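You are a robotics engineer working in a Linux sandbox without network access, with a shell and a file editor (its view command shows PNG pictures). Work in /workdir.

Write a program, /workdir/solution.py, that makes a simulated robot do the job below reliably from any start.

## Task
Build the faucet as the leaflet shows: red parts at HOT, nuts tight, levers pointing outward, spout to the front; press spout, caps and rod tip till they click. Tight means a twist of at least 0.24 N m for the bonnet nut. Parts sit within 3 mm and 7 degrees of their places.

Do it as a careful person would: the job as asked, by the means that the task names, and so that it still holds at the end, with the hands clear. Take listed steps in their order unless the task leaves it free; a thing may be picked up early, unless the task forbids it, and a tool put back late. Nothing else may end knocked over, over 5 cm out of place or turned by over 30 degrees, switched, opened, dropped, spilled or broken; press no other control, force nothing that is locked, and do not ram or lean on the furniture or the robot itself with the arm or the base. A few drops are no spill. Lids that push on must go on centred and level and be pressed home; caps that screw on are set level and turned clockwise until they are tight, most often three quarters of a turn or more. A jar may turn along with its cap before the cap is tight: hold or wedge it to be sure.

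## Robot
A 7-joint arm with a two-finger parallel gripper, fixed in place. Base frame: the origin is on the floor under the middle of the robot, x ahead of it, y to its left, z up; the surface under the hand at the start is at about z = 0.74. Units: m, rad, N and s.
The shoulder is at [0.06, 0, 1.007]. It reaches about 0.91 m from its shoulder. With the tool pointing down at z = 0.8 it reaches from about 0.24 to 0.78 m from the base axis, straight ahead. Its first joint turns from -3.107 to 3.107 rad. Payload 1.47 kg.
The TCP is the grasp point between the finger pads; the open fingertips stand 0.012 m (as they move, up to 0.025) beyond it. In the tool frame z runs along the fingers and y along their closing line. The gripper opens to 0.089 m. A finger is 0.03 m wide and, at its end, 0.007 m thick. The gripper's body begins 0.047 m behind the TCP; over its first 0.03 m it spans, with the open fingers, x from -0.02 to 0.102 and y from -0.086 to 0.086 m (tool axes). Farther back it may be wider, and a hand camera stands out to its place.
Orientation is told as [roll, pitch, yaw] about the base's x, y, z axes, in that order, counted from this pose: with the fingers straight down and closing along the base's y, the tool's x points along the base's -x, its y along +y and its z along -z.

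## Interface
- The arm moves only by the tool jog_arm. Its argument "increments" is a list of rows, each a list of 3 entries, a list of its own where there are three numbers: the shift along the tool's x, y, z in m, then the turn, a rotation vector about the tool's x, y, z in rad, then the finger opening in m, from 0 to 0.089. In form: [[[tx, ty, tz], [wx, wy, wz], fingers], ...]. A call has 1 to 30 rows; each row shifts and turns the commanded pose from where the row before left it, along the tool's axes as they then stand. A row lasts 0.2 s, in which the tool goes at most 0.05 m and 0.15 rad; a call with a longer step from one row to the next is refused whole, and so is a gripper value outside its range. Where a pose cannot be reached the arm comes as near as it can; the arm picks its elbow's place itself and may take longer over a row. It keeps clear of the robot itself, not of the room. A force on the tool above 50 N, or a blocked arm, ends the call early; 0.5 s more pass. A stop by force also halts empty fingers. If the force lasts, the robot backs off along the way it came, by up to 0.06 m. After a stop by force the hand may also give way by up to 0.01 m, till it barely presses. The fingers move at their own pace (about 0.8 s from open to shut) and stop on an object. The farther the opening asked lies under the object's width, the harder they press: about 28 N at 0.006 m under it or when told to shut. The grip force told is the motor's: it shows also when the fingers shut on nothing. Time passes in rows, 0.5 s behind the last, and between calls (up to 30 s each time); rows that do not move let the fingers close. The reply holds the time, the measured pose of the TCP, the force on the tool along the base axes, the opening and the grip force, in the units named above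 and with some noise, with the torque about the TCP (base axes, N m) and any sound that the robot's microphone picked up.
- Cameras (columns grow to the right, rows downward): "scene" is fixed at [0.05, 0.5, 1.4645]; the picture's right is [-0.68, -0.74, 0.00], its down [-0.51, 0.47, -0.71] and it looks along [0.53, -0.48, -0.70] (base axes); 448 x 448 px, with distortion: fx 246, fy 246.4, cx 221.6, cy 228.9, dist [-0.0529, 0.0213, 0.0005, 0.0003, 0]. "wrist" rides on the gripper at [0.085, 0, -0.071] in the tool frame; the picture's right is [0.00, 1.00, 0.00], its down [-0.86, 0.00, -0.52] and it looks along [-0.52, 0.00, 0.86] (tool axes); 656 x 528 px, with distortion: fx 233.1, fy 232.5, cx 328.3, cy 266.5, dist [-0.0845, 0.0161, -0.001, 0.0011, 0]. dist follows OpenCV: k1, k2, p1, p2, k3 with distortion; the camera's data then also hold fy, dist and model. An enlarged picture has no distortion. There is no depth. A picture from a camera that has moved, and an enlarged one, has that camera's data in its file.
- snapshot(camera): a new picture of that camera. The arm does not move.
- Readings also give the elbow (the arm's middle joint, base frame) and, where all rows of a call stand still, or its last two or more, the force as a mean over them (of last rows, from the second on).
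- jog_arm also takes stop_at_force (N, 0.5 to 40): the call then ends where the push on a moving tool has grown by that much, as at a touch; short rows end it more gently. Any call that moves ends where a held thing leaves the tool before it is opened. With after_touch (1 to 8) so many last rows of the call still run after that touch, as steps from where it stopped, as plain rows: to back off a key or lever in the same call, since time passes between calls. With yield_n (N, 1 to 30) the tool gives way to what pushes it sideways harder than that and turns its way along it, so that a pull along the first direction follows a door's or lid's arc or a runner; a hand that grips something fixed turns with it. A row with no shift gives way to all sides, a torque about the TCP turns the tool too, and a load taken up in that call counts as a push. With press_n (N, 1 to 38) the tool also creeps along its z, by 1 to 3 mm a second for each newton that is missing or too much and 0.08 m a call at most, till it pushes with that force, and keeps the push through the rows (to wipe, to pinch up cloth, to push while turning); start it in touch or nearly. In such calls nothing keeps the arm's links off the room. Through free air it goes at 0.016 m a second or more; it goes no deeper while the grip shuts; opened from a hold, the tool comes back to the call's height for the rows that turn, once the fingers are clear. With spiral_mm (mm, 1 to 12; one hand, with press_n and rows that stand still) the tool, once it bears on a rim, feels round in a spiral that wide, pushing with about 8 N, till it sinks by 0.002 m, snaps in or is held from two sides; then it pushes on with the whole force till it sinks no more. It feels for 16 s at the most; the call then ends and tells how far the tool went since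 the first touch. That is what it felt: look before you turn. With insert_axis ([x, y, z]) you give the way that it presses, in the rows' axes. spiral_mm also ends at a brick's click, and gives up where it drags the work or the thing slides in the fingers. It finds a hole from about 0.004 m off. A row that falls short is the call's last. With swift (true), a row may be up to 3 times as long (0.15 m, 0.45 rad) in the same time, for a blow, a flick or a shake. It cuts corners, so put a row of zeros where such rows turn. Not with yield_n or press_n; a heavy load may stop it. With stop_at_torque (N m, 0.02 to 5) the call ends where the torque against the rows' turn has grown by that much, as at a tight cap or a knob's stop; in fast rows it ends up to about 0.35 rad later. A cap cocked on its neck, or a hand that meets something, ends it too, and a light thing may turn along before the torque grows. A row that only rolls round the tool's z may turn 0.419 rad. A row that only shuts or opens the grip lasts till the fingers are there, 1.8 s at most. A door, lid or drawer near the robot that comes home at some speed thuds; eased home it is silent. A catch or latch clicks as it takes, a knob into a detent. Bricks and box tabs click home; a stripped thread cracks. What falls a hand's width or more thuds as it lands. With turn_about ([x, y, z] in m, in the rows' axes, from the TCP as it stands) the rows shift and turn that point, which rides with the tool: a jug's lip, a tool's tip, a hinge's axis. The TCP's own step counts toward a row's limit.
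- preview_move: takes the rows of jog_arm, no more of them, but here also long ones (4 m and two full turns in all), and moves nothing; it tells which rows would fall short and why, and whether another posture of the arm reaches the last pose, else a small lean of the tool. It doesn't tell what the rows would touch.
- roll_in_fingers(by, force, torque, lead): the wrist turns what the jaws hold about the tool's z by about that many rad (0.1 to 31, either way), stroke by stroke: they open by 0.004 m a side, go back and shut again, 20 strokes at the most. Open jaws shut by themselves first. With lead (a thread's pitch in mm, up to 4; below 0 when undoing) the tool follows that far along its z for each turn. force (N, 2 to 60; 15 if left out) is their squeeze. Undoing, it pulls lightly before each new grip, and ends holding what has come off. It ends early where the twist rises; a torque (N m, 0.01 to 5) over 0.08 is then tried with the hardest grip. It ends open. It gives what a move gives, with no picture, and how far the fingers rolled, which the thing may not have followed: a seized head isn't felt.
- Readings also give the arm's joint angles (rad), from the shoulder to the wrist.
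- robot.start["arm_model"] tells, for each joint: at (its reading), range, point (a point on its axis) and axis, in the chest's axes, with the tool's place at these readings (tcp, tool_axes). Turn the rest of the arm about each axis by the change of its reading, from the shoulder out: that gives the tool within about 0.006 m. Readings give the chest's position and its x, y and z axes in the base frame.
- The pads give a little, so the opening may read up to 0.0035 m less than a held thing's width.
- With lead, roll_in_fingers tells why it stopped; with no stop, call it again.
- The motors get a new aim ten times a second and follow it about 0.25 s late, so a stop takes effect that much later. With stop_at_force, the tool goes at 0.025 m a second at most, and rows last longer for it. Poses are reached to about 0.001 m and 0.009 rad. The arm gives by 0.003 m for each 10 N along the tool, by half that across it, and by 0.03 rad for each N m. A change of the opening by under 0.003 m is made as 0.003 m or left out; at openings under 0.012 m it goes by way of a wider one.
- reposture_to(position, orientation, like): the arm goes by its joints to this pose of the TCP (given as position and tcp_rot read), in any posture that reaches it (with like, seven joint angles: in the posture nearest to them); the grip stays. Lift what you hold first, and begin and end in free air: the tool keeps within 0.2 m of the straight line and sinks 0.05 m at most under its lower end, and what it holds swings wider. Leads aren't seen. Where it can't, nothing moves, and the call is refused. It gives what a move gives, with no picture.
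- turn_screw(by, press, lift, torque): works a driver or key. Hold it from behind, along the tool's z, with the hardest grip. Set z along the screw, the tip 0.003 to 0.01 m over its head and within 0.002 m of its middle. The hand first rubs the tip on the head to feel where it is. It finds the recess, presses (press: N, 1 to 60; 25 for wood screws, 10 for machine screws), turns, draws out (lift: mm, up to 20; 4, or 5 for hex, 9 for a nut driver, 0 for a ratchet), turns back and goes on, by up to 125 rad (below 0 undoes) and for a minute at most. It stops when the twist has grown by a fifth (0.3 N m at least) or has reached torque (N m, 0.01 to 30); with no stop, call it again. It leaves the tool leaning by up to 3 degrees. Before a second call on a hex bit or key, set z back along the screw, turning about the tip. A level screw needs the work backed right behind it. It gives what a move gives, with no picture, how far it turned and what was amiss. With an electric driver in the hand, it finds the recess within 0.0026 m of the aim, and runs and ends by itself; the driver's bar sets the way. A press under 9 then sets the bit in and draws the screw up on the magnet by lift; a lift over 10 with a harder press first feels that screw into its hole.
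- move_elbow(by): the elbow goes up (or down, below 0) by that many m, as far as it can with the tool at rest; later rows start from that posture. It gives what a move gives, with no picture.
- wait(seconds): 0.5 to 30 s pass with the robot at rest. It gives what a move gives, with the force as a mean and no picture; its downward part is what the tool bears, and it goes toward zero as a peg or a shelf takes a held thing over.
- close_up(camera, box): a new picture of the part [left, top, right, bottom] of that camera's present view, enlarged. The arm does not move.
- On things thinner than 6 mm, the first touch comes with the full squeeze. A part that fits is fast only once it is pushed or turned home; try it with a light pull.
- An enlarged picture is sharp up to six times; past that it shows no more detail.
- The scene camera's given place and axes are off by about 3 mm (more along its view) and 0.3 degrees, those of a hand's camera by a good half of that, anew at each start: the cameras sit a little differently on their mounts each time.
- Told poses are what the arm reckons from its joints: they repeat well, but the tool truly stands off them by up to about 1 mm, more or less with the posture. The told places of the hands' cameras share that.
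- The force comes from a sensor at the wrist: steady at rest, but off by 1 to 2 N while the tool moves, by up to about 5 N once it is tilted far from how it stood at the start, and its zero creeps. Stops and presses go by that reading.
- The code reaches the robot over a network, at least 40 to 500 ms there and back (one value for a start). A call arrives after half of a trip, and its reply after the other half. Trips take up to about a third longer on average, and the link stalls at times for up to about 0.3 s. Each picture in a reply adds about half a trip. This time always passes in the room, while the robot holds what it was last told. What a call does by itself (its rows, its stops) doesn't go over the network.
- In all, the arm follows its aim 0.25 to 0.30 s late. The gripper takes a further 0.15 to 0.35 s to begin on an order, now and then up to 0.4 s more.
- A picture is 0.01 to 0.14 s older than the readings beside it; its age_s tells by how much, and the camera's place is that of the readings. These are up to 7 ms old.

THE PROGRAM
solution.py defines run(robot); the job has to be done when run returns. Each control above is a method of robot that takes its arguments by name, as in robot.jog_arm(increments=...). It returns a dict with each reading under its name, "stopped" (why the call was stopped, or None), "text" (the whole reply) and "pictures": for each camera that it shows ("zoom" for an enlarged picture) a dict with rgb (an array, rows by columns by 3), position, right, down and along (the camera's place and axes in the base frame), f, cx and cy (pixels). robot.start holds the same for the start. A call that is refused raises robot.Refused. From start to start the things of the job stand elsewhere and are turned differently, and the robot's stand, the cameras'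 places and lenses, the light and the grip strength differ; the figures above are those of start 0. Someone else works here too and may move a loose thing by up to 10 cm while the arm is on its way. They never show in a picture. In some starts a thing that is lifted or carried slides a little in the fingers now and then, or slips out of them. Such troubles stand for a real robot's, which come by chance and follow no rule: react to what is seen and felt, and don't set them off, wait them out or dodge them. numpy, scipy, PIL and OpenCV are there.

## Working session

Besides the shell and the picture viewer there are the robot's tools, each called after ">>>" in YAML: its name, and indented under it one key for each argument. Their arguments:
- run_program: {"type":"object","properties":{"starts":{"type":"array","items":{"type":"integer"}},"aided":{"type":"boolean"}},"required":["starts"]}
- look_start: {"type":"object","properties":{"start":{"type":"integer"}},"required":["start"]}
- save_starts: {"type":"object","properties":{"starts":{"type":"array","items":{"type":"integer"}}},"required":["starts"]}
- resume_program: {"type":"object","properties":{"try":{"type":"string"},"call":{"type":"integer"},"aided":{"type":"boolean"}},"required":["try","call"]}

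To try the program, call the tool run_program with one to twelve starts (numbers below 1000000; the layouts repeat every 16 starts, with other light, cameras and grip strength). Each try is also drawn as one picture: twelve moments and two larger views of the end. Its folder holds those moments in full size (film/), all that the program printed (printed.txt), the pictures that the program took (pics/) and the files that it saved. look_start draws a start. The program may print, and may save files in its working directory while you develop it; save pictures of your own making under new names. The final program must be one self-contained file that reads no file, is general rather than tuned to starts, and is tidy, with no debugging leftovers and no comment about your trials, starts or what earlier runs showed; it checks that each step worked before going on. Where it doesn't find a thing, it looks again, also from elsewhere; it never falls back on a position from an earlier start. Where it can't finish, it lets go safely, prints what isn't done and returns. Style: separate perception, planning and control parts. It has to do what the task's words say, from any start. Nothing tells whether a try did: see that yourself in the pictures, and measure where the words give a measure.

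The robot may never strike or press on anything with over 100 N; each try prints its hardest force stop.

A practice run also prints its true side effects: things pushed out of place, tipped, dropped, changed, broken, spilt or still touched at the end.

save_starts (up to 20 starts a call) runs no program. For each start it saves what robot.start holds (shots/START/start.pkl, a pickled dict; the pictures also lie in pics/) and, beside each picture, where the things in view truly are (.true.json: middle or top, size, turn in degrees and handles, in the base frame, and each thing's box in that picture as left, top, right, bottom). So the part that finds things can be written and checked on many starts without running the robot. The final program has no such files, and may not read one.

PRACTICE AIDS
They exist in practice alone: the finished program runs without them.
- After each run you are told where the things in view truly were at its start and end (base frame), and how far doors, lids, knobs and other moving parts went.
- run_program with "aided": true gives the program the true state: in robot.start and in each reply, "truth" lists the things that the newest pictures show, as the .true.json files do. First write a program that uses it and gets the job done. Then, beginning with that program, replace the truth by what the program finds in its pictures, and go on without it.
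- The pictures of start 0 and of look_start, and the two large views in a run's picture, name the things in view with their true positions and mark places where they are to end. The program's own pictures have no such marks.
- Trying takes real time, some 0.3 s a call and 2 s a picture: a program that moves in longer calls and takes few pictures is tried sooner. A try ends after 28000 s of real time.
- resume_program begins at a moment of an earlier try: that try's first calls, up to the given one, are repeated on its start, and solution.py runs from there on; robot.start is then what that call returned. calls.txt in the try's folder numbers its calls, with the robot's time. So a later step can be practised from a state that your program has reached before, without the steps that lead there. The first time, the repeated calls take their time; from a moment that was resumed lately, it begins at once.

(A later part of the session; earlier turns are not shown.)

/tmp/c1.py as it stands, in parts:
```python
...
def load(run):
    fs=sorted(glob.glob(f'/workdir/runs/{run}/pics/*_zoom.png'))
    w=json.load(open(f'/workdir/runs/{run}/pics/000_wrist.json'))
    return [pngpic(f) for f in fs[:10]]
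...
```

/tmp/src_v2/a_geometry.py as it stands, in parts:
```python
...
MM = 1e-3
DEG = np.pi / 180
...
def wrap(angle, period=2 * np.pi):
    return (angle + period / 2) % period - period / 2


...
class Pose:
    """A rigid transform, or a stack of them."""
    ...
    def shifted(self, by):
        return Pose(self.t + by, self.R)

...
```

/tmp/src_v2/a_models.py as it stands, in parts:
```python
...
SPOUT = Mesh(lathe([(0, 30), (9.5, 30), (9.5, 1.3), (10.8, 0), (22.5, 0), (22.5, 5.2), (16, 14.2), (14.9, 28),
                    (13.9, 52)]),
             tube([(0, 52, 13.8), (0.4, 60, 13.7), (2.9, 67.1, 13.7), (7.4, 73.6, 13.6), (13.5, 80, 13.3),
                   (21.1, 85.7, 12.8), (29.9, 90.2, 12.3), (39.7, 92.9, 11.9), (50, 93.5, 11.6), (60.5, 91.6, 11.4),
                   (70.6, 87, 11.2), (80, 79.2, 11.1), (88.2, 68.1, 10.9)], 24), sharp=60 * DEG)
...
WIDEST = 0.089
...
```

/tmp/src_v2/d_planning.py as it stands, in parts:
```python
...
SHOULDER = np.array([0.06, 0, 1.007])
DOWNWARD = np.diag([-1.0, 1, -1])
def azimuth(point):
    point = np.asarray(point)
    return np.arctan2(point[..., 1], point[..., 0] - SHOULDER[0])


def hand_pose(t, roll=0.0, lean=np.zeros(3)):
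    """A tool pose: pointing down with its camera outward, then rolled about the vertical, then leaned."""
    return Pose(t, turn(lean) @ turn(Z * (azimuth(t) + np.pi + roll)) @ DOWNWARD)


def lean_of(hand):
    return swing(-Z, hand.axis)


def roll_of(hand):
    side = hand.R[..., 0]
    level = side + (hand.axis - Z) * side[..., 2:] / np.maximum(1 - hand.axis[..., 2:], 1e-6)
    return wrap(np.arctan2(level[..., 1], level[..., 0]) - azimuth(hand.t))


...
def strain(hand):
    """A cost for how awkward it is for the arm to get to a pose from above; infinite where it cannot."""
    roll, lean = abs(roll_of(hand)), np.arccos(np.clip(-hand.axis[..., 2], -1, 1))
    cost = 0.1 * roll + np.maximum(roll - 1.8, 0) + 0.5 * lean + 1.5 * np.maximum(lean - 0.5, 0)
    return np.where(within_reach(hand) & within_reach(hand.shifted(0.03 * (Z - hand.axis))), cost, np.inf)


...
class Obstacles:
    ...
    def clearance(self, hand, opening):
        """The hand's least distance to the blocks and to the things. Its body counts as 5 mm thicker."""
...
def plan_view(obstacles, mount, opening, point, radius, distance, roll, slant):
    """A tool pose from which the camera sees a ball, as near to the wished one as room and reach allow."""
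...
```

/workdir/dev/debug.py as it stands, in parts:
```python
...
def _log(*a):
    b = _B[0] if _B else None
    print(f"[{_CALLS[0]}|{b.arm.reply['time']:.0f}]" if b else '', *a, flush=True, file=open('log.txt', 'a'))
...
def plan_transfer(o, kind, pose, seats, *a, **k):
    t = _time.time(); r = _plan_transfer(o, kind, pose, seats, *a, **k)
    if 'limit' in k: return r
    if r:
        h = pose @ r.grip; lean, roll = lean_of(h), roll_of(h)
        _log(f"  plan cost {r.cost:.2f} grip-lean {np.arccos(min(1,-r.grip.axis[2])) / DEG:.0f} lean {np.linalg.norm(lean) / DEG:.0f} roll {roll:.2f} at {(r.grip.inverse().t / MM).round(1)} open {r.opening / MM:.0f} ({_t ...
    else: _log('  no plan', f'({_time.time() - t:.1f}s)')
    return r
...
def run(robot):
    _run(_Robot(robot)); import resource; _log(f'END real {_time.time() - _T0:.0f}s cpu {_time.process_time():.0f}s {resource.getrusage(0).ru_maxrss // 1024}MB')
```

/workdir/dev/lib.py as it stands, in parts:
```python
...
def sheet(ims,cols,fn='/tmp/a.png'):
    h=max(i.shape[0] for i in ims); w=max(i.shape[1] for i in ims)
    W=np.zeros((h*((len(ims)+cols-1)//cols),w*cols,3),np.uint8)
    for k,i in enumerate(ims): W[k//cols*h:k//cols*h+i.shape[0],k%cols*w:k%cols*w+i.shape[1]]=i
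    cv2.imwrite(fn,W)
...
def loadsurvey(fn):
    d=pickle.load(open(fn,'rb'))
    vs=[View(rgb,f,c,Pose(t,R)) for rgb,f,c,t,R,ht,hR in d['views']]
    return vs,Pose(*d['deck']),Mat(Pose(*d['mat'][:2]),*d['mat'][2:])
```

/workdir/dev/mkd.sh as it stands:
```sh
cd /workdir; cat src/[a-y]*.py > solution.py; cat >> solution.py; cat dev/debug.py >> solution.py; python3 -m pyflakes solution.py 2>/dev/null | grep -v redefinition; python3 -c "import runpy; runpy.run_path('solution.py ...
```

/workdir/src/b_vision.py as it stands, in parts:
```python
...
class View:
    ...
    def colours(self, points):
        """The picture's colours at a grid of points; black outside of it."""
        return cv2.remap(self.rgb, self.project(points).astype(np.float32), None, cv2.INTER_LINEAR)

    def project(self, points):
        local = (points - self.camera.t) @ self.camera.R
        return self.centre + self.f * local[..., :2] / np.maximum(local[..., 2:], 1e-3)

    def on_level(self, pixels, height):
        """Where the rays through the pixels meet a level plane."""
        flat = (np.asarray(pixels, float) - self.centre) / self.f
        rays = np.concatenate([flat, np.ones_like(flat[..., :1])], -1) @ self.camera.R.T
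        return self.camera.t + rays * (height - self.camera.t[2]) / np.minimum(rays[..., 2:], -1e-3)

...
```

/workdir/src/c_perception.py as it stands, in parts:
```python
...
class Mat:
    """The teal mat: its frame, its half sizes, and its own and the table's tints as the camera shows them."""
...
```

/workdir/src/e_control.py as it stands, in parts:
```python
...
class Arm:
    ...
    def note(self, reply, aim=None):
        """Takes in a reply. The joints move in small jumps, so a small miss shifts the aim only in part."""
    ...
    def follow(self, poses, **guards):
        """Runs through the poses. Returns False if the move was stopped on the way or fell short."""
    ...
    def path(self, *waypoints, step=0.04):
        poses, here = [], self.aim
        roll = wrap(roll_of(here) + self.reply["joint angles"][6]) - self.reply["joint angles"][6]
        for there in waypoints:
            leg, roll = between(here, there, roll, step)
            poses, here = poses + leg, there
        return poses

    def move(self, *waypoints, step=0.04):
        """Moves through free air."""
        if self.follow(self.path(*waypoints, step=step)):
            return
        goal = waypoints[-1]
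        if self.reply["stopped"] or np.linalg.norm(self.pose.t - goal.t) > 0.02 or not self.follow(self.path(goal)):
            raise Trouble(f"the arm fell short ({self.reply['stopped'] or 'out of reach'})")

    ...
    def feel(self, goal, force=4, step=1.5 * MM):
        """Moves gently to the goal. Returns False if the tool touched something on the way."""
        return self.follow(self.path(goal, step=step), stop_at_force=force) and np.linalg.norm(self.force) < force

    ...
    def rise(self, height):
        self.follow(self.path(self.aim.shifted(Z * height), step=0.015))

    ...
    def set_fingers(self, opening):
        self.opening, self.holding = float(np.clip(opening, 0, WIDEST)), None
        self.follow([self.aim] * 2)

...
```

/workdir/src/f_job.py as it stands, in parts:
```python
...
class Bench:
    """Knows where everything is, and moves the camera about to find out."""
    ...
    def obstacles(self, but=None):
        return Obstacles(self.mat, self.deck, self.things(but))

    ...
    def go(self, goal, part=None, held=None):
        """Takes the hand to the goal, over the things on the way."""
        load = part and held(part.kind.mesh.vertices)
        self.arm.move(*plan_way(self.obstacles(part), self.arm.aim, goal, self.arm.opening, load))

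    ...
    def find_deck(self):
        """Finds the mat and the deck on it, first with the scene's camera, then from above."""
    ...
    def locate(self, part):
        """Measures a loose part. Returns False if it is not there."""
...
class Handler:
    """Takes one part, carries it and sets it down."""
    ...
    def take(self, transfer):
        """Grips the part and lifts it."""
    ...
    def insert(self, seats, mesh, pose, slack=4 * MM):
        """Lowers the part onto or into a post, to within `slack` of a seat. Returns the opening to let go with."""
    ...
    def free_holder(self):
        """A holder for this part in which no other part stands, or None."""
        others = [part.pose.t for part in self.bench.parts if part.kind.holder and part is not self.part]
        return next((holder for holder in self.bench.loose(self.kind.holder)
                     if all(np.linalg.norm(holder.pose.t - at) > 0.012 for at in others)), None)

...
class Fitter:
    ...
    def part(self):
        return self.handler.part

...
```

View /tmp/a.png

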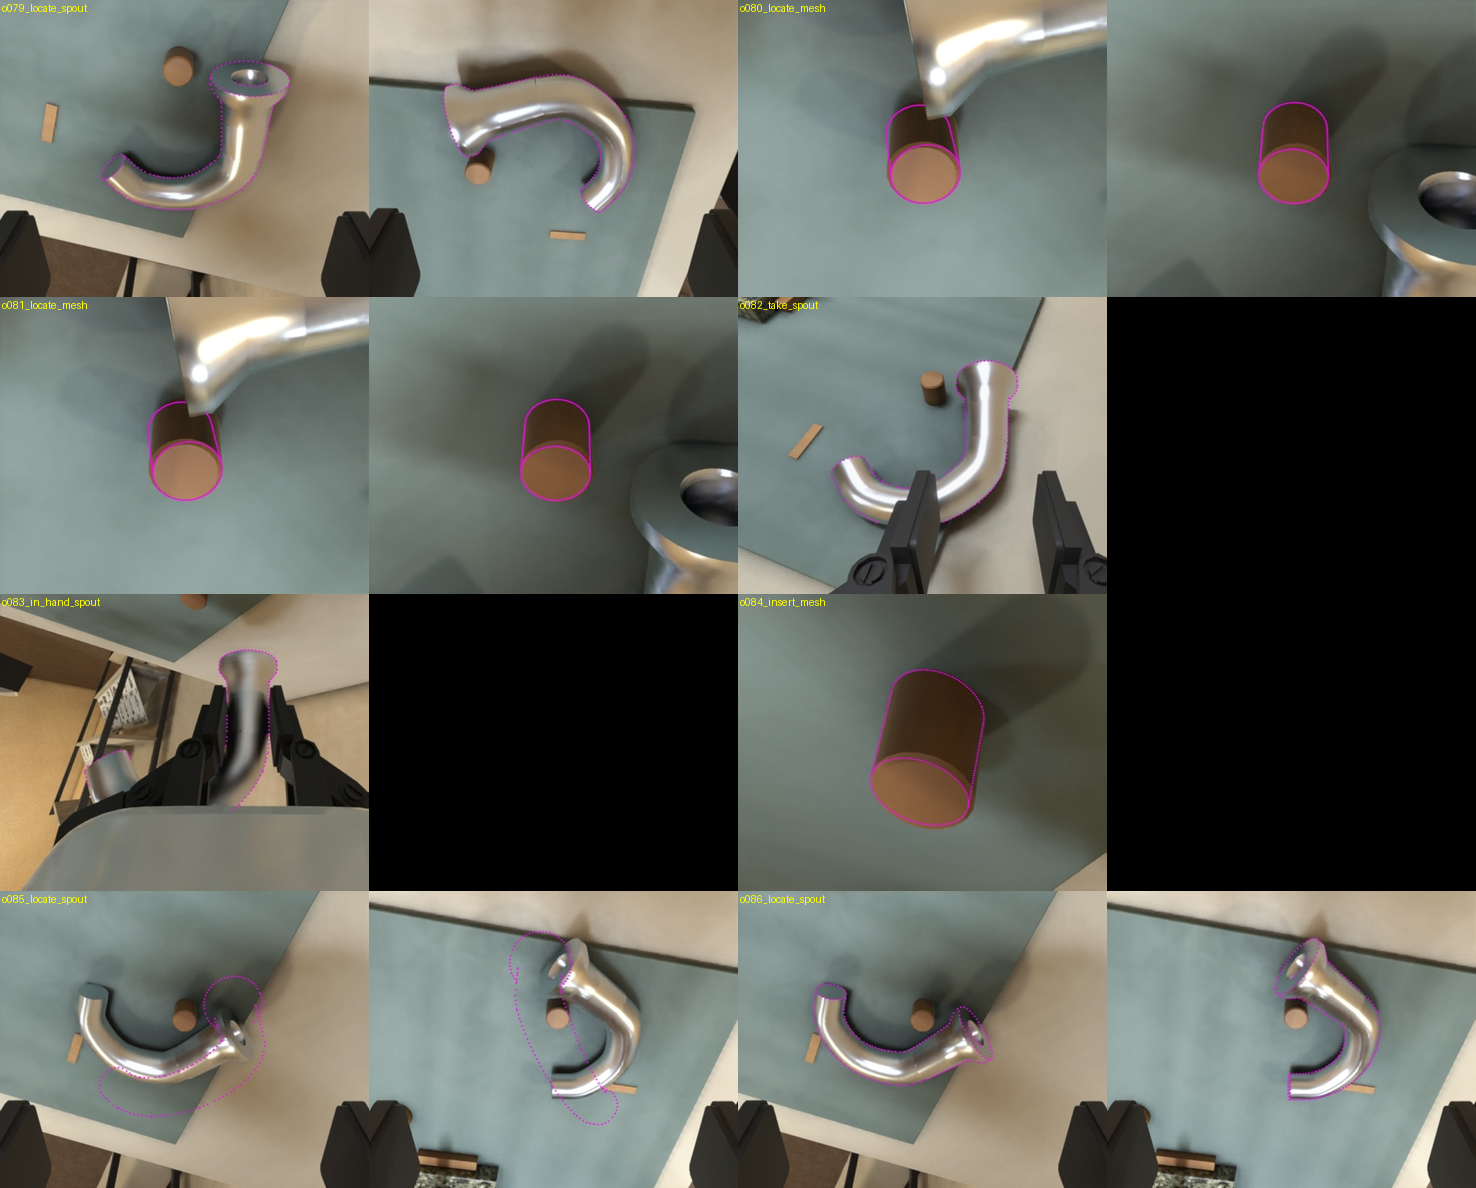

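```bash
cd /workdir; cat > dev/peg_test.py <<'E'
def leaflet(hot, cold, _l=leaflet):
    return [s for s in _l(hot, cold) if s.kind == "spout"]
def _watch(self, tag):
    r = self.bench.robot.snapshot(camera="scene"); r = self.bench.robot.snapshot(camera="wrist")
    t = [t for t in _TRUTH['now'] if 'spout' in t['name']]
    _log('   WATCH', tag, [(x['centre'], x.get('tilt'), x.get('yaw')) for x in t], 'F', self.arm.reply['contact_force'], 'T', self.arm.reply['torque'], 'hand', self.arm.pose.t.round(4), 'held', (self.arm.pose @ self.held).t.round(4), (self.arm.pose @ self.held).R.round(2).tolist())
def _take_for(self, seats, located=False):
    b = self.bench
    b.locate(self.part); b.locate(self.free_holder())
    rests = [r for r in self.rests() if r.tilt < 0.1]
    t = plan_transfer(b.obstacles(self.part), self.kind, self.part.pose, rests)
    self.take(t); self.arm.follow([self.arm.aim] * 4); _watch(self, 'lifted')
    h = self.free_holder()
    opening = self.insert(rests, h.kind.mesh, h.pose); _watch(self, 'down')
    self.arm.rise(0.004); self.arm.follow([self.arm.aim] * 4); _watch(self, 'hanging'); self.arm.feel(self.arm.aim.shifted(-Z * 0.008)); _watch(self, 'down again')
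    self.arm.set_fingers(opening); _watch(self, 'open')
    b.robot.wait(seconds=2); _watch(self, 'waited')
    for k in range(3):
        self.arm.move(self.arm.aim.shifted(-self.arm.aim.axis * 0.015), step=0.015); _watch(self, 'back')
    self.arm.opening = WIDEST
    for k in range(4):
        self.arm.rise(0.02); _watch(self, 'up')
    raise SystemExit
Handler.take_for = _take_for
E
sh dev/mkd.sh < dev/peg_test.py; sed -i 's/^    _run(_Robot(robot)); /    try: _run(_Robot(robot))\n    except SystemExit: pass\n    /' dev/debug.py; sh dev/mkd.sh < dev/peg_test.py
```

```text
(no output)
```

>>> run_program:
  starts: [12]
  aided: true

```text
start 12: the program ran to its end; ended at 160 s after 105 calls; force stops 0; side effects: none; picture: runs/026_start12/film.png
truly, at the start (base frame, m): red cartridge middle [0.626, 0.357, 0.785], turned -45.0 degrees; chrome bell cover middle [0.799, 0.211, 0.762], turned 99.0 degrees; faucet lever middle [0.528, 0.199, 0.757], turned 117.0 degrees; blue cartridge middle [0.343, 0.64, 0.785], turned -45.0 degrees; chrome bell cover middle [0.013, 0.601, 0.768], turned -123.0 degrees; faucet lever middle [0.173, 0.527, 0.757], turned 135.0 degrees; black base ring middle [0.114, 0.489, 0.754], turned -35.0 degrees; black base ring middle [0.419, 0.226, 0.754], turned 95.0 degrees; black base ring middle [0.562, 0.28, 0.754], turned -45.0 degrees; drain lift rod middle [0.198, 0.651, 0.794], turned -45.0 degrees; bonnet nut middle [0.684, 0.294, 0.758], turned 58.0 degrees; red index cap middle [0.469, 0.32, 0.755], turned -146.0 degrees; bonnet nut middle [0.29, 0.693, 0.758], turned -45.0 degrees; blue index cap middle [0.111, 0.665, 0.755], turned -48.0 degrees; faucet spout middle [0.608, 0.115, 0.765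], turned 50.0 degrees; brass rod tip middle [0.317, 0.34, 0.757], turned 174.0 degrees
truly, at the end (base frame, m): red cartridge middle [0.626, 0.357, 0.785], turned -45.0 degrees; chrome bell cover middle [0.799, 0.211, 0.762], turned 99.0 degrees; faucet lever middle [0.528, 0.199, 0.757], turned 117.0 degrees; blue cartridge middle [0.343, 0.64, 0.785], turned -45.0 degrees; chrome bell cover middle [0.013, 0.601, 0.768], turned -123.0 degrees; faucet lever middle [0.173, 0.527, 0.757], turned 135.0 degrees; black base ring middle [0.114, 0.489, 0.754], turned -35.0 degrees; black base ring middle [0.419, 0.226, 0.754], turned 95.0 degrees; black base ring middle [0.562, 0.28, 0.754], turned -45.0 degrees; drain lift rod middle [0.198, 0.651, 0.794], turned -45.0 degrees; bonnet nut middle [0.684, 0.294, 0.758], turned 58.0 degrees; red index cap middle [0.469, 0.32, 0.755], turned -146.0 degrees; bonnet nut middle [0.29, 0.693, 0.758], turned -45.0 degrees; blue index cap middle [0.111, 0.665, 0.755], turned -48.0 degrees; faucet spout middle [0.64, 0.187, 0.765], turned -133.0 degrees; brass rod tip middle [0.317, 0.34, 0.757], turned 174.0 degrees
```

```bash
cd /workdir; awk '/STEP spout/,0' runs/026_start12/log.txt | sed 's/  */ /g' | cut -c1-260 | awk '/WATCH (back|up|waited)/{print substr($0,1,110); next} {print}'; ls runs/026_start12/pics | tail -48 | grep png | tr '\n' ' '
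```

```text
[43|96] STEP spout (stub) real 104s
[47|102] locate spout s=0.70 at [668.4 145.5 771.7] moved [ 0.2 -0.7 -0.7] tilt 96.3 yaw 155 err [ 4.1 -0. 0.2] tilt 96 yaw 50.0
[51|108] locate peg s=0.46 at [632.9 166.7 748.5] moved [-0.1 -0.5 -0.5] tilt 2.0 yaw -3 
[51|108] locate peg s=0.50 at [633.4 166.8 750.2] moved [ 0.1 -0.1 0.4] tilt 4.3 yaw 0 
[51|108] locate peg s=0.12 at [647.1 160.1 750. ] moved [-1.6 1. -0.7] tilt 1.0 yaw 4 
[51|108] plan cost 3.74 grip-lean 33 lean 63 roll 0.96 at [13.1 0. 54.1] open 43 (7.0s)
[53|119] take spout s=0.65 d(tool)=[0.2 0.1 0.3] err [4.4 0.2 0.2] tilt 96 yaw 50.0
[59|129] grip 29.1 of 28.8 F [ 0.3 -0.3 0.2] 28.8N
[63|132] WATCH lifted [([0.609, 0.114, 0.795], 97, 54.0)] F [0.1, 0.0, -1.8] T [-0.05, -0.05, 0.0] hand [0.6451 0.0976 0.8139] held [0.6687 0.1459 0.8019] [[-0.9, 0.07, -0.43], [0.43, 0.09, -0.9], [-0.02, -0.99, -0.11]]
[65|137] in_hand spout s=0.77 d(tool)=[-0.6 -0.1 -0.5] r=[-0.2 -0.1 -0.4] err [-2.5 -2.1 -2.4] tilt 1 yaw 135.0
[66|137] insert mesh s=0.40 d(tool)=[-0.2 -0.5 0.1] 
[71|142] WATCH down [([0.636, 0.169, 0.803], 1, 135.0)] F [-0.2, -0.2, 1.3] T [-0.01, 0.09, 0.04] hand [0.6199 0.128 0.8003] held [0.6074 0.1407 0.7489] [[0.7, -0.71, 0.0], [0.71, 0.7, -0.0], [-0.0, 0.0, 1.0]]
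[75|145] WATCH hanging [([0.636, 0.17, 0.807], 1, 135.0)] F [0.3, -0.3, -1.2] T [-0.1, -0.01, 0.0] hand [0.6199 0.1287 0.8037] held [0.6074 0.1412 0.7522] [[0.7, -0.71, 0.0], [0.71, 0.7, 0.0], [-0.0, -0.0, 1.0]]
[76|146] touch [ 0.4 -0.4 4.7] F [ 0.2 -0.5 0.3]
[78|146] WATCH down again [([0.637, 0.169, 0.803], 1, 135.0)] F [0.2, -0.1, -1.1] T [-0.12, 0.02, 0.04] hand [0.6202 0.1281 0.8005] held [0.6077 0.1406 0.749 ] [[0.7, -0.71, 0.0], [0.71, 0.7, 0.0], [-0.0, -0.0, 1.0]]
[81|148] WATCH open [([0.642, 0.174, 0.8], 9, 131.0)] F [0.8, -0.1, 1.2] T [-0.04, -0.03, 0.0] hand [0.6205 0.1282 0.8007] held [0.6081 0.1408 0.7492] [[0.71, -0.71, 0.0], [0.71, 0.71, 0.0], [-0.0, -0.0, 1.0]]
[84|148] WATCH waited [([0.64, 0.187, 0.765], 96, -133.0)] F [0.8, -0.1, 1.2] T [-0.04, -0.03, 0.0] hand [0.62
[87|152] WATCH back [([0.64, 0.187, 0.765], 96, -133.0)] F [0.4, -0.3, 0.4] T [-0.01, 0.01, 0.0] hand [0.6255 
[90|153] WATCH back [([0.64, 0.187, 0.765], 96, -133.0)] F [0.2, 0.0, 0.8] T [-0.06, -0.02, 0.01] hand [0.6308
[93|154] WATCH back [([0.64, 0.187, 0.765], 96, -133.0)] F [0.1, -0.4, 0.7] T [-0.01, -0.03, -0.01] hand [0.63
[96|156] WATCH up [([0.64, 0.187, 0.765], 96, -133.0)] F [0.6, -0.3, 0.7] T [-0.02, 0.03, 0.02] hand [0.6365 0
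[99|157] WATCH up [([0.64, 0.187, 0.765], 96, -133.0)] F [0.3, 0.1, 0.6] T [-0.06, -0.01, 0.02] hand [0.6365 0
[102|158] WATCH up [([0.64, 0.187, 0.765], 96, -133.0)] F [0.3, -0.1, 0.3] T [-0.03, 0.04, 0.02] hand [0.6375 
[105|160] WATCH up [([0.64, 0.187, 0.765], 96, -133.0)] F [0.4, -0.4, 0.3] T [0.02, 0.03, 0.01] hand [0.6369 0
[105|160] END real 183s cpu 49s 312MB
085_scene.png 086_wrist.png 089_scene.png 090_wrist.png 092_scene.png 093_wrist.png 095_scene.png 096_wrist.png 098_scene.png 099_wrist.png 101_scene.png 102_wrist.png 104_scene.png 105_wrist.png 107_scene.png 108_wrist.png 110_scene.png 111_wrist.png 113_scene.png 114_wrist.png 116_scene.png 117_wrist.png 119_scene.png 120_wrist.png 
```

```bash
cd /workdir; cat > dev/arm_test.py <<'E'
def run(robot):
    b = Bench(robot); b.find_deck(); arm = b.arm
    b.mat = Mat(b.deck @ Pose([-0.06, 0, 0]), np.array([0.165, 0.39]), b.mat.tint)
    _log([(j['at'], j['range']) for j in robot.start['arm_model']['joints']] if 'joints' in robot.start['arm_model'] else robot.start['arm_model'])
    rng = np.random.default_rng(int(abs(b.deck.t[0] + 3 * b.deck.t[1]) * 100))
    b.fixtures = b.fixtures + [(SPOUT, b.deck @ Pose([-0.08, -0.34, 0]))]
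    for k in range(110):
        point = b.deck([rng.uniform(-0.26, 0.1), rng.uniform(-0.47, 0.47), 0])
        if k % 3 == 0:
            goal = plan_view(b.obstacles(), b.eye.mount, WIDEST, point, 0.165, 0.4, wrap(b.deck.yaw - azimuth(point)) + rng.choice([0, 0.7, -0.7, 1.3]), 0.35)
        else:
            for _ in range(100):
                a = rng.uniform(0, 2 * np.pi); lean = rng.choice([0, 0, 30, 45, 63]) * DEG
                goal = hand_pose(point + Z * 0.2, rng.uniform(-2.25, 2.25), np.array([np.cos(a), np.sin(a), 0]) * lean)
                if np.isfinite(strain(goal)) and min(b.obstacles().clearance(goal, WIDEST)) > 0.015: break
            else: continue
        if goal is None: continue
        try:
            b.go(goal); ok = 'ok'
        except Trouble as t:
            ok = 'FAIL ' + arm.reply['text'][:0] + str([l for l in arm.reply['text'].splitlines() if 'short' in l or 'limit' in l])[:300]
        _log(k, ok, 'r %.2f az %.2f z %.2f roll %.2f lean' % (np.hypot(*(goal.t - SHOULDER)[:2]), azimuth(goal.t), goal.t[2], roll_of(goal)), (lean_of(goal) / DEG).round()[:2], np.round(arm.reply['joint angles'], 2), np.round(arm.reply['elbow'], 2))
        if ok != 'ok':
            home = hand_pose([0.06 + 0.45 * np.cos(azimuth(arm.pose.t)), 0.45 * np.sin(azimuth(arm.pose.t)), 1.1])
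            try:
                r = robot.reposture_to(position=home.t.tolist(), orientation=Rotation.from_matrix(home.R @ DOWNWARD).as_euler('xyz').tolist(), like=[-azimuth(home.t), 0.3, 0, 1.6, 0, 1.2, 0])
                arm.note(r); _log('   reposture', np.round(arm.reply['joint angles'], 2), np.round(arm.reply['elbow'], 2))
            except robot.Refused as e: _log('   refused', e)
E
sh dev/mkd.sh < dev/arm_test.py
```

```text
(no output)
```

>>> run_program:
  starts: [4]

```text
start 4: the program ran to its end; ended at 446 s after 118 calls; force stops 0; side effects: none; picture: runs/027_start4/film.png
truly, at the start (base frame, m): red cartridge middle [0.555, 0.287, 0.785], turned -45.0 degrees; chrome bell cover middle [0.614, 0.018, 0.762], turned 18.0 degrees; faucet lever middle [0.442, 0.117, 0.757], turned -45.0 degrees; blue cartridge middle [0.272, 0.569, 0.785], turned -45.0 degrees; chrome bell cover middle [0.145, 0.335, 0.771], turned 102.0 degrees; faucet lever middle [0.08, 0.444, 0.757], turned -153.0 degrees; black base ring middle [0.15, 0.523, 0.754], turned 120.0 degrees; black base ring middle [0.385, 0.257, 0.754], turned -41.0 degrees; black base ring middle [0.36, 0.151, 0.754], turned -62.0 degrees; drain lift rod middle [0.127, 0.58, 0.794], turned -45.0 degrees; bonnet nut middle [0.608, 0.234, 0.758], turned -45.0 degrees; red index cap middle [0.53, 0.366, 0.755], turned -125.0 degrees; bonnet nut middle [0.219, 0.622, 0.758], turned -45.0 degrees; blue index cap middle [-0.016, 0.524, 0.755], turned 110.0 degrees; faucet spout middle [0.532, 0.066, 0.803], turned -45.0 degrees; brass rod tip middle [0.256, 0.368, 0.757], turned -162.0 degrees
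truly, at the end (base frame, m): red cartridge middle [0.555, 0.287, 0.785], turned -45.0 degrees; faucet lever middle [0.442, 0.117, 0.757], turned -45.0 degrees; blue cartridge middle [0.272, 0.569, 0.785], turned -45.0 degrees; chrome bell cover middle [0.145, 0.335, 0.771], turned 102.0 degrees; faucet lever middle [0.08, 0.444, 0.757], turned -153.0 degrees; black base ring middle [0.15, 0.523, 0.754], turned 120.0 degrees; black base ring middle [0.385, 0.257, 0.754], turned -41.0 degrees; black base ring middle [0.36, 0.151, 0.754], turned -62.0 degrees; drain lift rod middle [0.127, 0.58, 0.794], turned -45.0 degrees; bonnet nut middle [0.608, 0.234, 0.758], turned -45.0 degrees; red index cap middle [0.53, 0.366, 0.755], turned -125.0 degrees; bonnet nut middle [0.219, 0.622, 0.758], turned -45.0 degrees; blue index cap middle [-0.016, 0.524, 0.755], turned 110.0 degrees; faucet spout middle [0.532, 0.066, 0.803], turned -45.0 degrees; brass rod tip middle [0.256, 0.368, 0.757], turned -162.0 degrees; faucet deck middle [0.378, 0.393, 0.777], turned -45.0 degrees
```

```bash
cd /workdir; L=runs/027_start4/log.txt; head -1 $L | cut -c1-900; grep -c " ok " $L; sed 's/  */ /g' $L | grep -v TROUBLE | sed -n '2,12p' | cut -c1-140; echo; sed 's/  */ /g' $L | grep -v TROUBLE | grep -B2 -A2 "FAIL" | cut -c1-330 | head -50
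```

```text
[5|5] {'at': [1.19084, -0.0466, 0.00209, 1.75353, 0.0, 1.43431, -1.94936], 'range': [[-3.05433, 3.05433], [-2.02458, 2.05949], [-3.05433, 3.05433], [-0.05236, 3.15905], [-3.05433, 3.05433], [-1.65806, 3.10669], [-3.05433, 3.05433]], 'point': [[0.06, 0.0, 0.0], [0.06, 0.0, 0.0], [0.0549, -0.0127, 0.2927], [0.0743, 0.0361, 0.2951], [0.2034, 0.3612, 0.3254], [0.2034, 0.3612, 0.3254], [0.2315, 0.4319, 0.2284]], 'axis': [[0.0, 0.0, 1.0], [-0.9287, 0.3709, 0.0], [-0.0173, -0.0432, 0.9989], [-0.9294, 0.3691, -0.0001], [0.3656, 0.9208, -0.1358], [-0.9294, 0.3691, 0.0], [0.0001, 0.0002, -1.0]], 'slides': [False, False, False, False, False, False, False], 'tcp': [0.2315, 0.4319, 0.0786], 'tool_axes': [[-1.0, -0.0005, -0.0001], [-0.0005, 1.0, 0.0002], [0.0001, 0.0002, -1.0]]}
110
[6|8] 0 ok r 0.51 az 1.48 z 1.05 roll -1.40 lean [ 0. -0.] [ 1.22 0.13 0.29 1.65 -0.04 1.38 1.43] [0.08 0.09 1.29]
[7|12] 1 ok r 0.51 az 0.41 z 0.95 roll -1.30 lean [ 0. -0.] [ 0.71 0.15 -0.32 1.92 0.06 1.08 1.25] [0.14 0.05 1.29]
[8|17] 2 ok r 0.56 az 0.63 z 0.95 roll 1.25 lean [ 0. -0.] [ 0.62 0.31 0. 1.69 -0. 1.14 -1.25] [0.17 0.08 1.27]
[9|20] 3 ok r 0.38 az 0.16 z 1.05 roll 1.32 lean [ 0. -0.] [ 0.42 -0.35 -0.22 2.13 -0.07 1.35 -1.25] [ 0.02 -0.03 1.3 ]
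[10|25] 4 ok r 0.45 az 0.27 z 0.95 roll -1.62 lean [ 0. -0.] [ 0.18 -0.05 0.09 2.15 0. 1.05 1.61] [0.1 0.01 1.3 ]
[11|30] 5 ok r 0.55 az 0.27 z 0.95 roll 0.93 lean [ 59. -22.] [ 0.05 0.18 -0.11 2.17 1.42 1.05 -2.2 ] [ 0.16 -0. 1.29]
[12|35] 6 ok r 0.62 az 1.46 z 1.05 roll 0.02 lean [ 0. -0.] [ 1. 0.71 0.88 0.98 -0.53 1.65 0.22] [0.14 0.2 1.21]
[13|38] 7 ok r 0.41 az 0.58 z 0.95 roll 0.17 lean [11. 28.] [-0.28 0.13 0.7 1.98 0.29 1.44 -0.42] [0.15 0.01 1.29]
[14|41] 8 ok r 0.41 az 0.26 z 0.95 roll 1.74 lean [-14. 26.] [-0.36 0.31 0.76 1.78 -0.24 1.66 -1.51] [ 0.19 -0.01 1.27]
[15|44] 9 ok r 0.45 az 0.35 z 1.05 roll 0.43 lean [ 0. -0.] [-0.38 -0.14 0.68 1.9 0.09 1.34 -0.51] [0.07 0.03 1.3 ]
[16|46] 10 ok r 0.43 az 0.47 z 0.95 roll 1.09 lean [ 0. -0.] [-0.23 -0.15 0.68 2.22 0.11 1.04 -1.18] [0.06 0.03 1.3 ]
```

```bash
cd /workdir; sed -n '333,344p' runs/025_start4/calls.txt | tr '\n' ';'; cat > dev/stuck_test.py <<'E'
def run(robot):
    b = Bench(robot); arm = b.arm
    def show(tag): _log(tag, arm.pose.t.round(3), 'roll %.2f' % roll_of(arm.pose), (lean_of(arm.pose) / DEG).round(), np.round(arm.reply['joint angles'], 2), np.round(arm.reply['elbow'], 2))
    show('start'); _log(robot.start['text'][:900])
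    goal = hand_pose([0.476, 0.407, 1.1], 0)
    rows = arm.rows(arm.path(goal)); _log(robot.preview_move(increments=rows[:30])['text'][:600])
    home = hand_pose([0.06 + 0.45 * np.cos(azimuth(arm.pose.t)), 0.45 * np.sin(azimuth(arm.pose.t)), 1.1])
    try:
        r = robot.reposture_to(position=home.t.tolist(), orientation=Rotation.from_matrix(home.R @ DOWNWARD).as_euler('xyz').tolist(), like=[azimuth(home.t), 0, 0, 1.8, 0, 1.3, 0])
        arm.note(r); show('reposture'); _log(r['text'][:500])
    except robot.Refused as e: _log('   refused', e)
    arm.move(goal); show('moved')
E
sh dev/mkd.sh < dev/stuck_test.py
```

```text
333 774.0 s jog_arm;334 774.0 s close_up;335 776.3 s jog_arm;336 776.4 s close_up;337 778.9 s jog_arm;338 780.0 s jog_arm;339 780.8 s jog_arm;340 783.2 s jog_arm;341 783.3 s close_up;342 785.2 s jog_arm;343 785.2 s close_up;344 787.5 s jog_arm;
```

>>> resume_program:
  try: "025_start4"
  call: 336
  aided: true

```text
start 4: the program ran to its end; ended at 783 s after 4 calls; force stops 0; side effects: none; picture: runs/028_start4/film.png
truly, at the start (base frame, m): red cartridge middle [0.555, 0.287, 0.785], turned -45.0 degrees; chrome bell cover middle [0.614, 0.018, 0.762], turned 18.0 degrees; faucet lever middle [0.442, 0.117, 0.757], turned -45.0 degrees; blue cartridge middle [0.272, 0.569, 0.785], turned -45.0 degrees; chrome bell cover middle [0.145, 0.335, 0.771], turned 102.0 degrees; faucet lever middle [0.08, 0.444, 0.757], turned -153.0 degrees; black base ring middle [0.15, 0.523, 0.754], turned 120.0 degrees; black base ring middle [0.385, 0.257, 0.754], turned -41.0 degrees; black base ring middle [0.36, 0.151, 0.754], turned -62.0 degrees; drain lift rod middle [0.127, 0.58, 0.794], turned -45.0 degrees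; bonnet nut middle [0.608, 0.234, 0.758], turned -45.0 degrees; red index cap middle [0.53, 0.366, 0.755], turned -125.0 degrees; bonnet nut middle [0.219, 0.622, 0.758], turned -45.0 degrees; blue index cap middle [-0.016, 0.524, 0.755], turned 110.0 degrees; faucet spout middle [0.532, 0.066, 0.803], turned -45.0 degrees; brass rod tip middle [0.256, 0.368, 0.757], turned -162.0 degrees
truly, at the end (base frame, m): red cartridge middle [0.305, 0.464, 0.809], turned -45.0 degrees; chrome bell cover middle [0.59, 0.148, 0.771], turned 116.0 degrees; faucet lever middle [0.442, 0.117, 0.757], turned -45.0 degrees; blue cartridge middle [0.45, 0.321, 0.809], turned -45.0 degrees; chrome bell cover middle [0.305, 0.464, 0.801], turned 90.0 degrees; faucet lever middle [0.08, 0.444, 0.757], turned -153.0 degrees; black base ring middle [0.306, 0.464, 0.774], turned 105.0 degrees; black base ring middle [0.378, 0.392, 0.774], turned -25.0 degrees; black base ring middle [0.45, 0.321, 0.774], turned -23.0 degrees; drain lift rod middle [0.127, 0.58, 0.794], turned -45.0 degrees; bonnet nut middle [0.45, 0.32, 0.794], turned -40.0 degrees; red index cap middle [0.53, 0.366, 0.755], turned -125.0 degrees; blue index cap middle [-0.016, 0.524, 0.755], turned 110.0 degrees; faucet spout middle [0.531, 0.064, 0.802], turned -45.0 degrees; brass rod tip middle [0.256, 0.368, 0.757], turned -162.0 degrees; faucet deck middle [0.378, 0.392, 0.777], turned -45.0 degrees
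```

```bash
cd /workdir; D=$(ls -d runs/028*); cat $D/log.txt | cut -c1-700 | grep -v "^force\|^torque\|^chest\|^grip\|^finger\|^contact"
```

```text
[1|776] start [0.708 0.156 1.057] roll -0.15 [  3. -11.   0.] [ 2.81 -0.75 -2.09  1.06 -0.69  1.44  0.45] [ 0.28 -0.03  1.2 ]
[1|776] 2.55 times; it has an f, cx and cy of its own
[2|776] would fall short: row 8, 9 (row 8: joint 1 at its end (1 is at the shoulder); short by 0.014 m and 0.035 rad; another posture of the arm reaches the last pose)
[3|780] reposture [0.498 0.105 1.1  ] roll 0.00 [ 0. -0.  0.] [ 0.22 -0.09  0.01  1.76  0.    1.47 -0.  ] [0.09 0.01 1.3 ]
[3|780] time: 780.4
position: [0.4979, 0.1048, 1.0998]
tcp_rot: [-0.002, 0.002, -2.906]
joint angles: [0.218, -0.093, 0.014, 1.763, 0.003, 1.47, -0.002]
elbow: [0.0851, 0.0058, 1.3041]
[4|783] moved [0.475 0.407 1.099] roll -0.01 [-0.  0.  0.] [ 0.58  0.44  0.3   1.09 -0.13  1.63  0.07] [0.19 0.11 1.25]
[4|783] END real 833s cpu 1s 99MB
```

```bash
cd /workdir; cat > /tmp/q2.py <<'E'
exec(open('/workdir/dev/lib.py').read())
ims=[]
f=[x for x in sorted(glob.glob('/workdir/runs/025_start4/o*_locate.pkl'))][-1]; d=pickle.load(open(f,'rb'))
ims+=[v[0][...,::-1] for v in d['views']]
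f=sorted(glob.glob('/workdir/runs/025_start5/o*_survey.pkl')); print(f[:3])
a,deck,mat=loadsurvey(f[0]); b,_,_=loadsurvey([x for x in f if len(pickle.load(open(x,'rb'))['views'])==6][1])
k=int(np.argmin([abs(v.project(np.array([.284,.456,.753]))/v.size-.5).max() for v in b]))
for k in (k,2):
    v,e=b[k],a[k]; print((v.camera.t-e.camera.t)/MM)
    before=e.colours(v.on_level(np.indices(v.size).T,deck.t[2]))
    A,B=(np.log(cv2.GaussianBlur(r,(0,0),1).astype(np.float32)+20) for r in (v.rgb,before))
    A-=np.median(A-B,axis=(0,1)); K=np.ones((3,3))
    ch=np.maximum(A-cv2.dilate(B,K),cv2.erode(B,K)-A).max(-1)
    ims+=[v.rgb[...,::-1],cv2.cvtColor(np.clip(ch*255/0.3,0,255).astype(np.uint8),cv2.COLOR_GRAY2BGR)]
sheet([cv2.resize(i,None,fx=.8,fy=.8,interpolation=cv2.INTER_AREA) for i in ims],2)
E
python3 /tmp/q2.py
```

```text
['/workdir/runs/025_start5/o001_survey.pkl', '/workdir/runs/025_start5/o002_survey.pkl', '/workdir/runs/025_start5/o071_survey.pkl']
[ 3.51086467  3.19059454 -0.49500217]
[ 7.902294   14.42366644  0.47817351]
```

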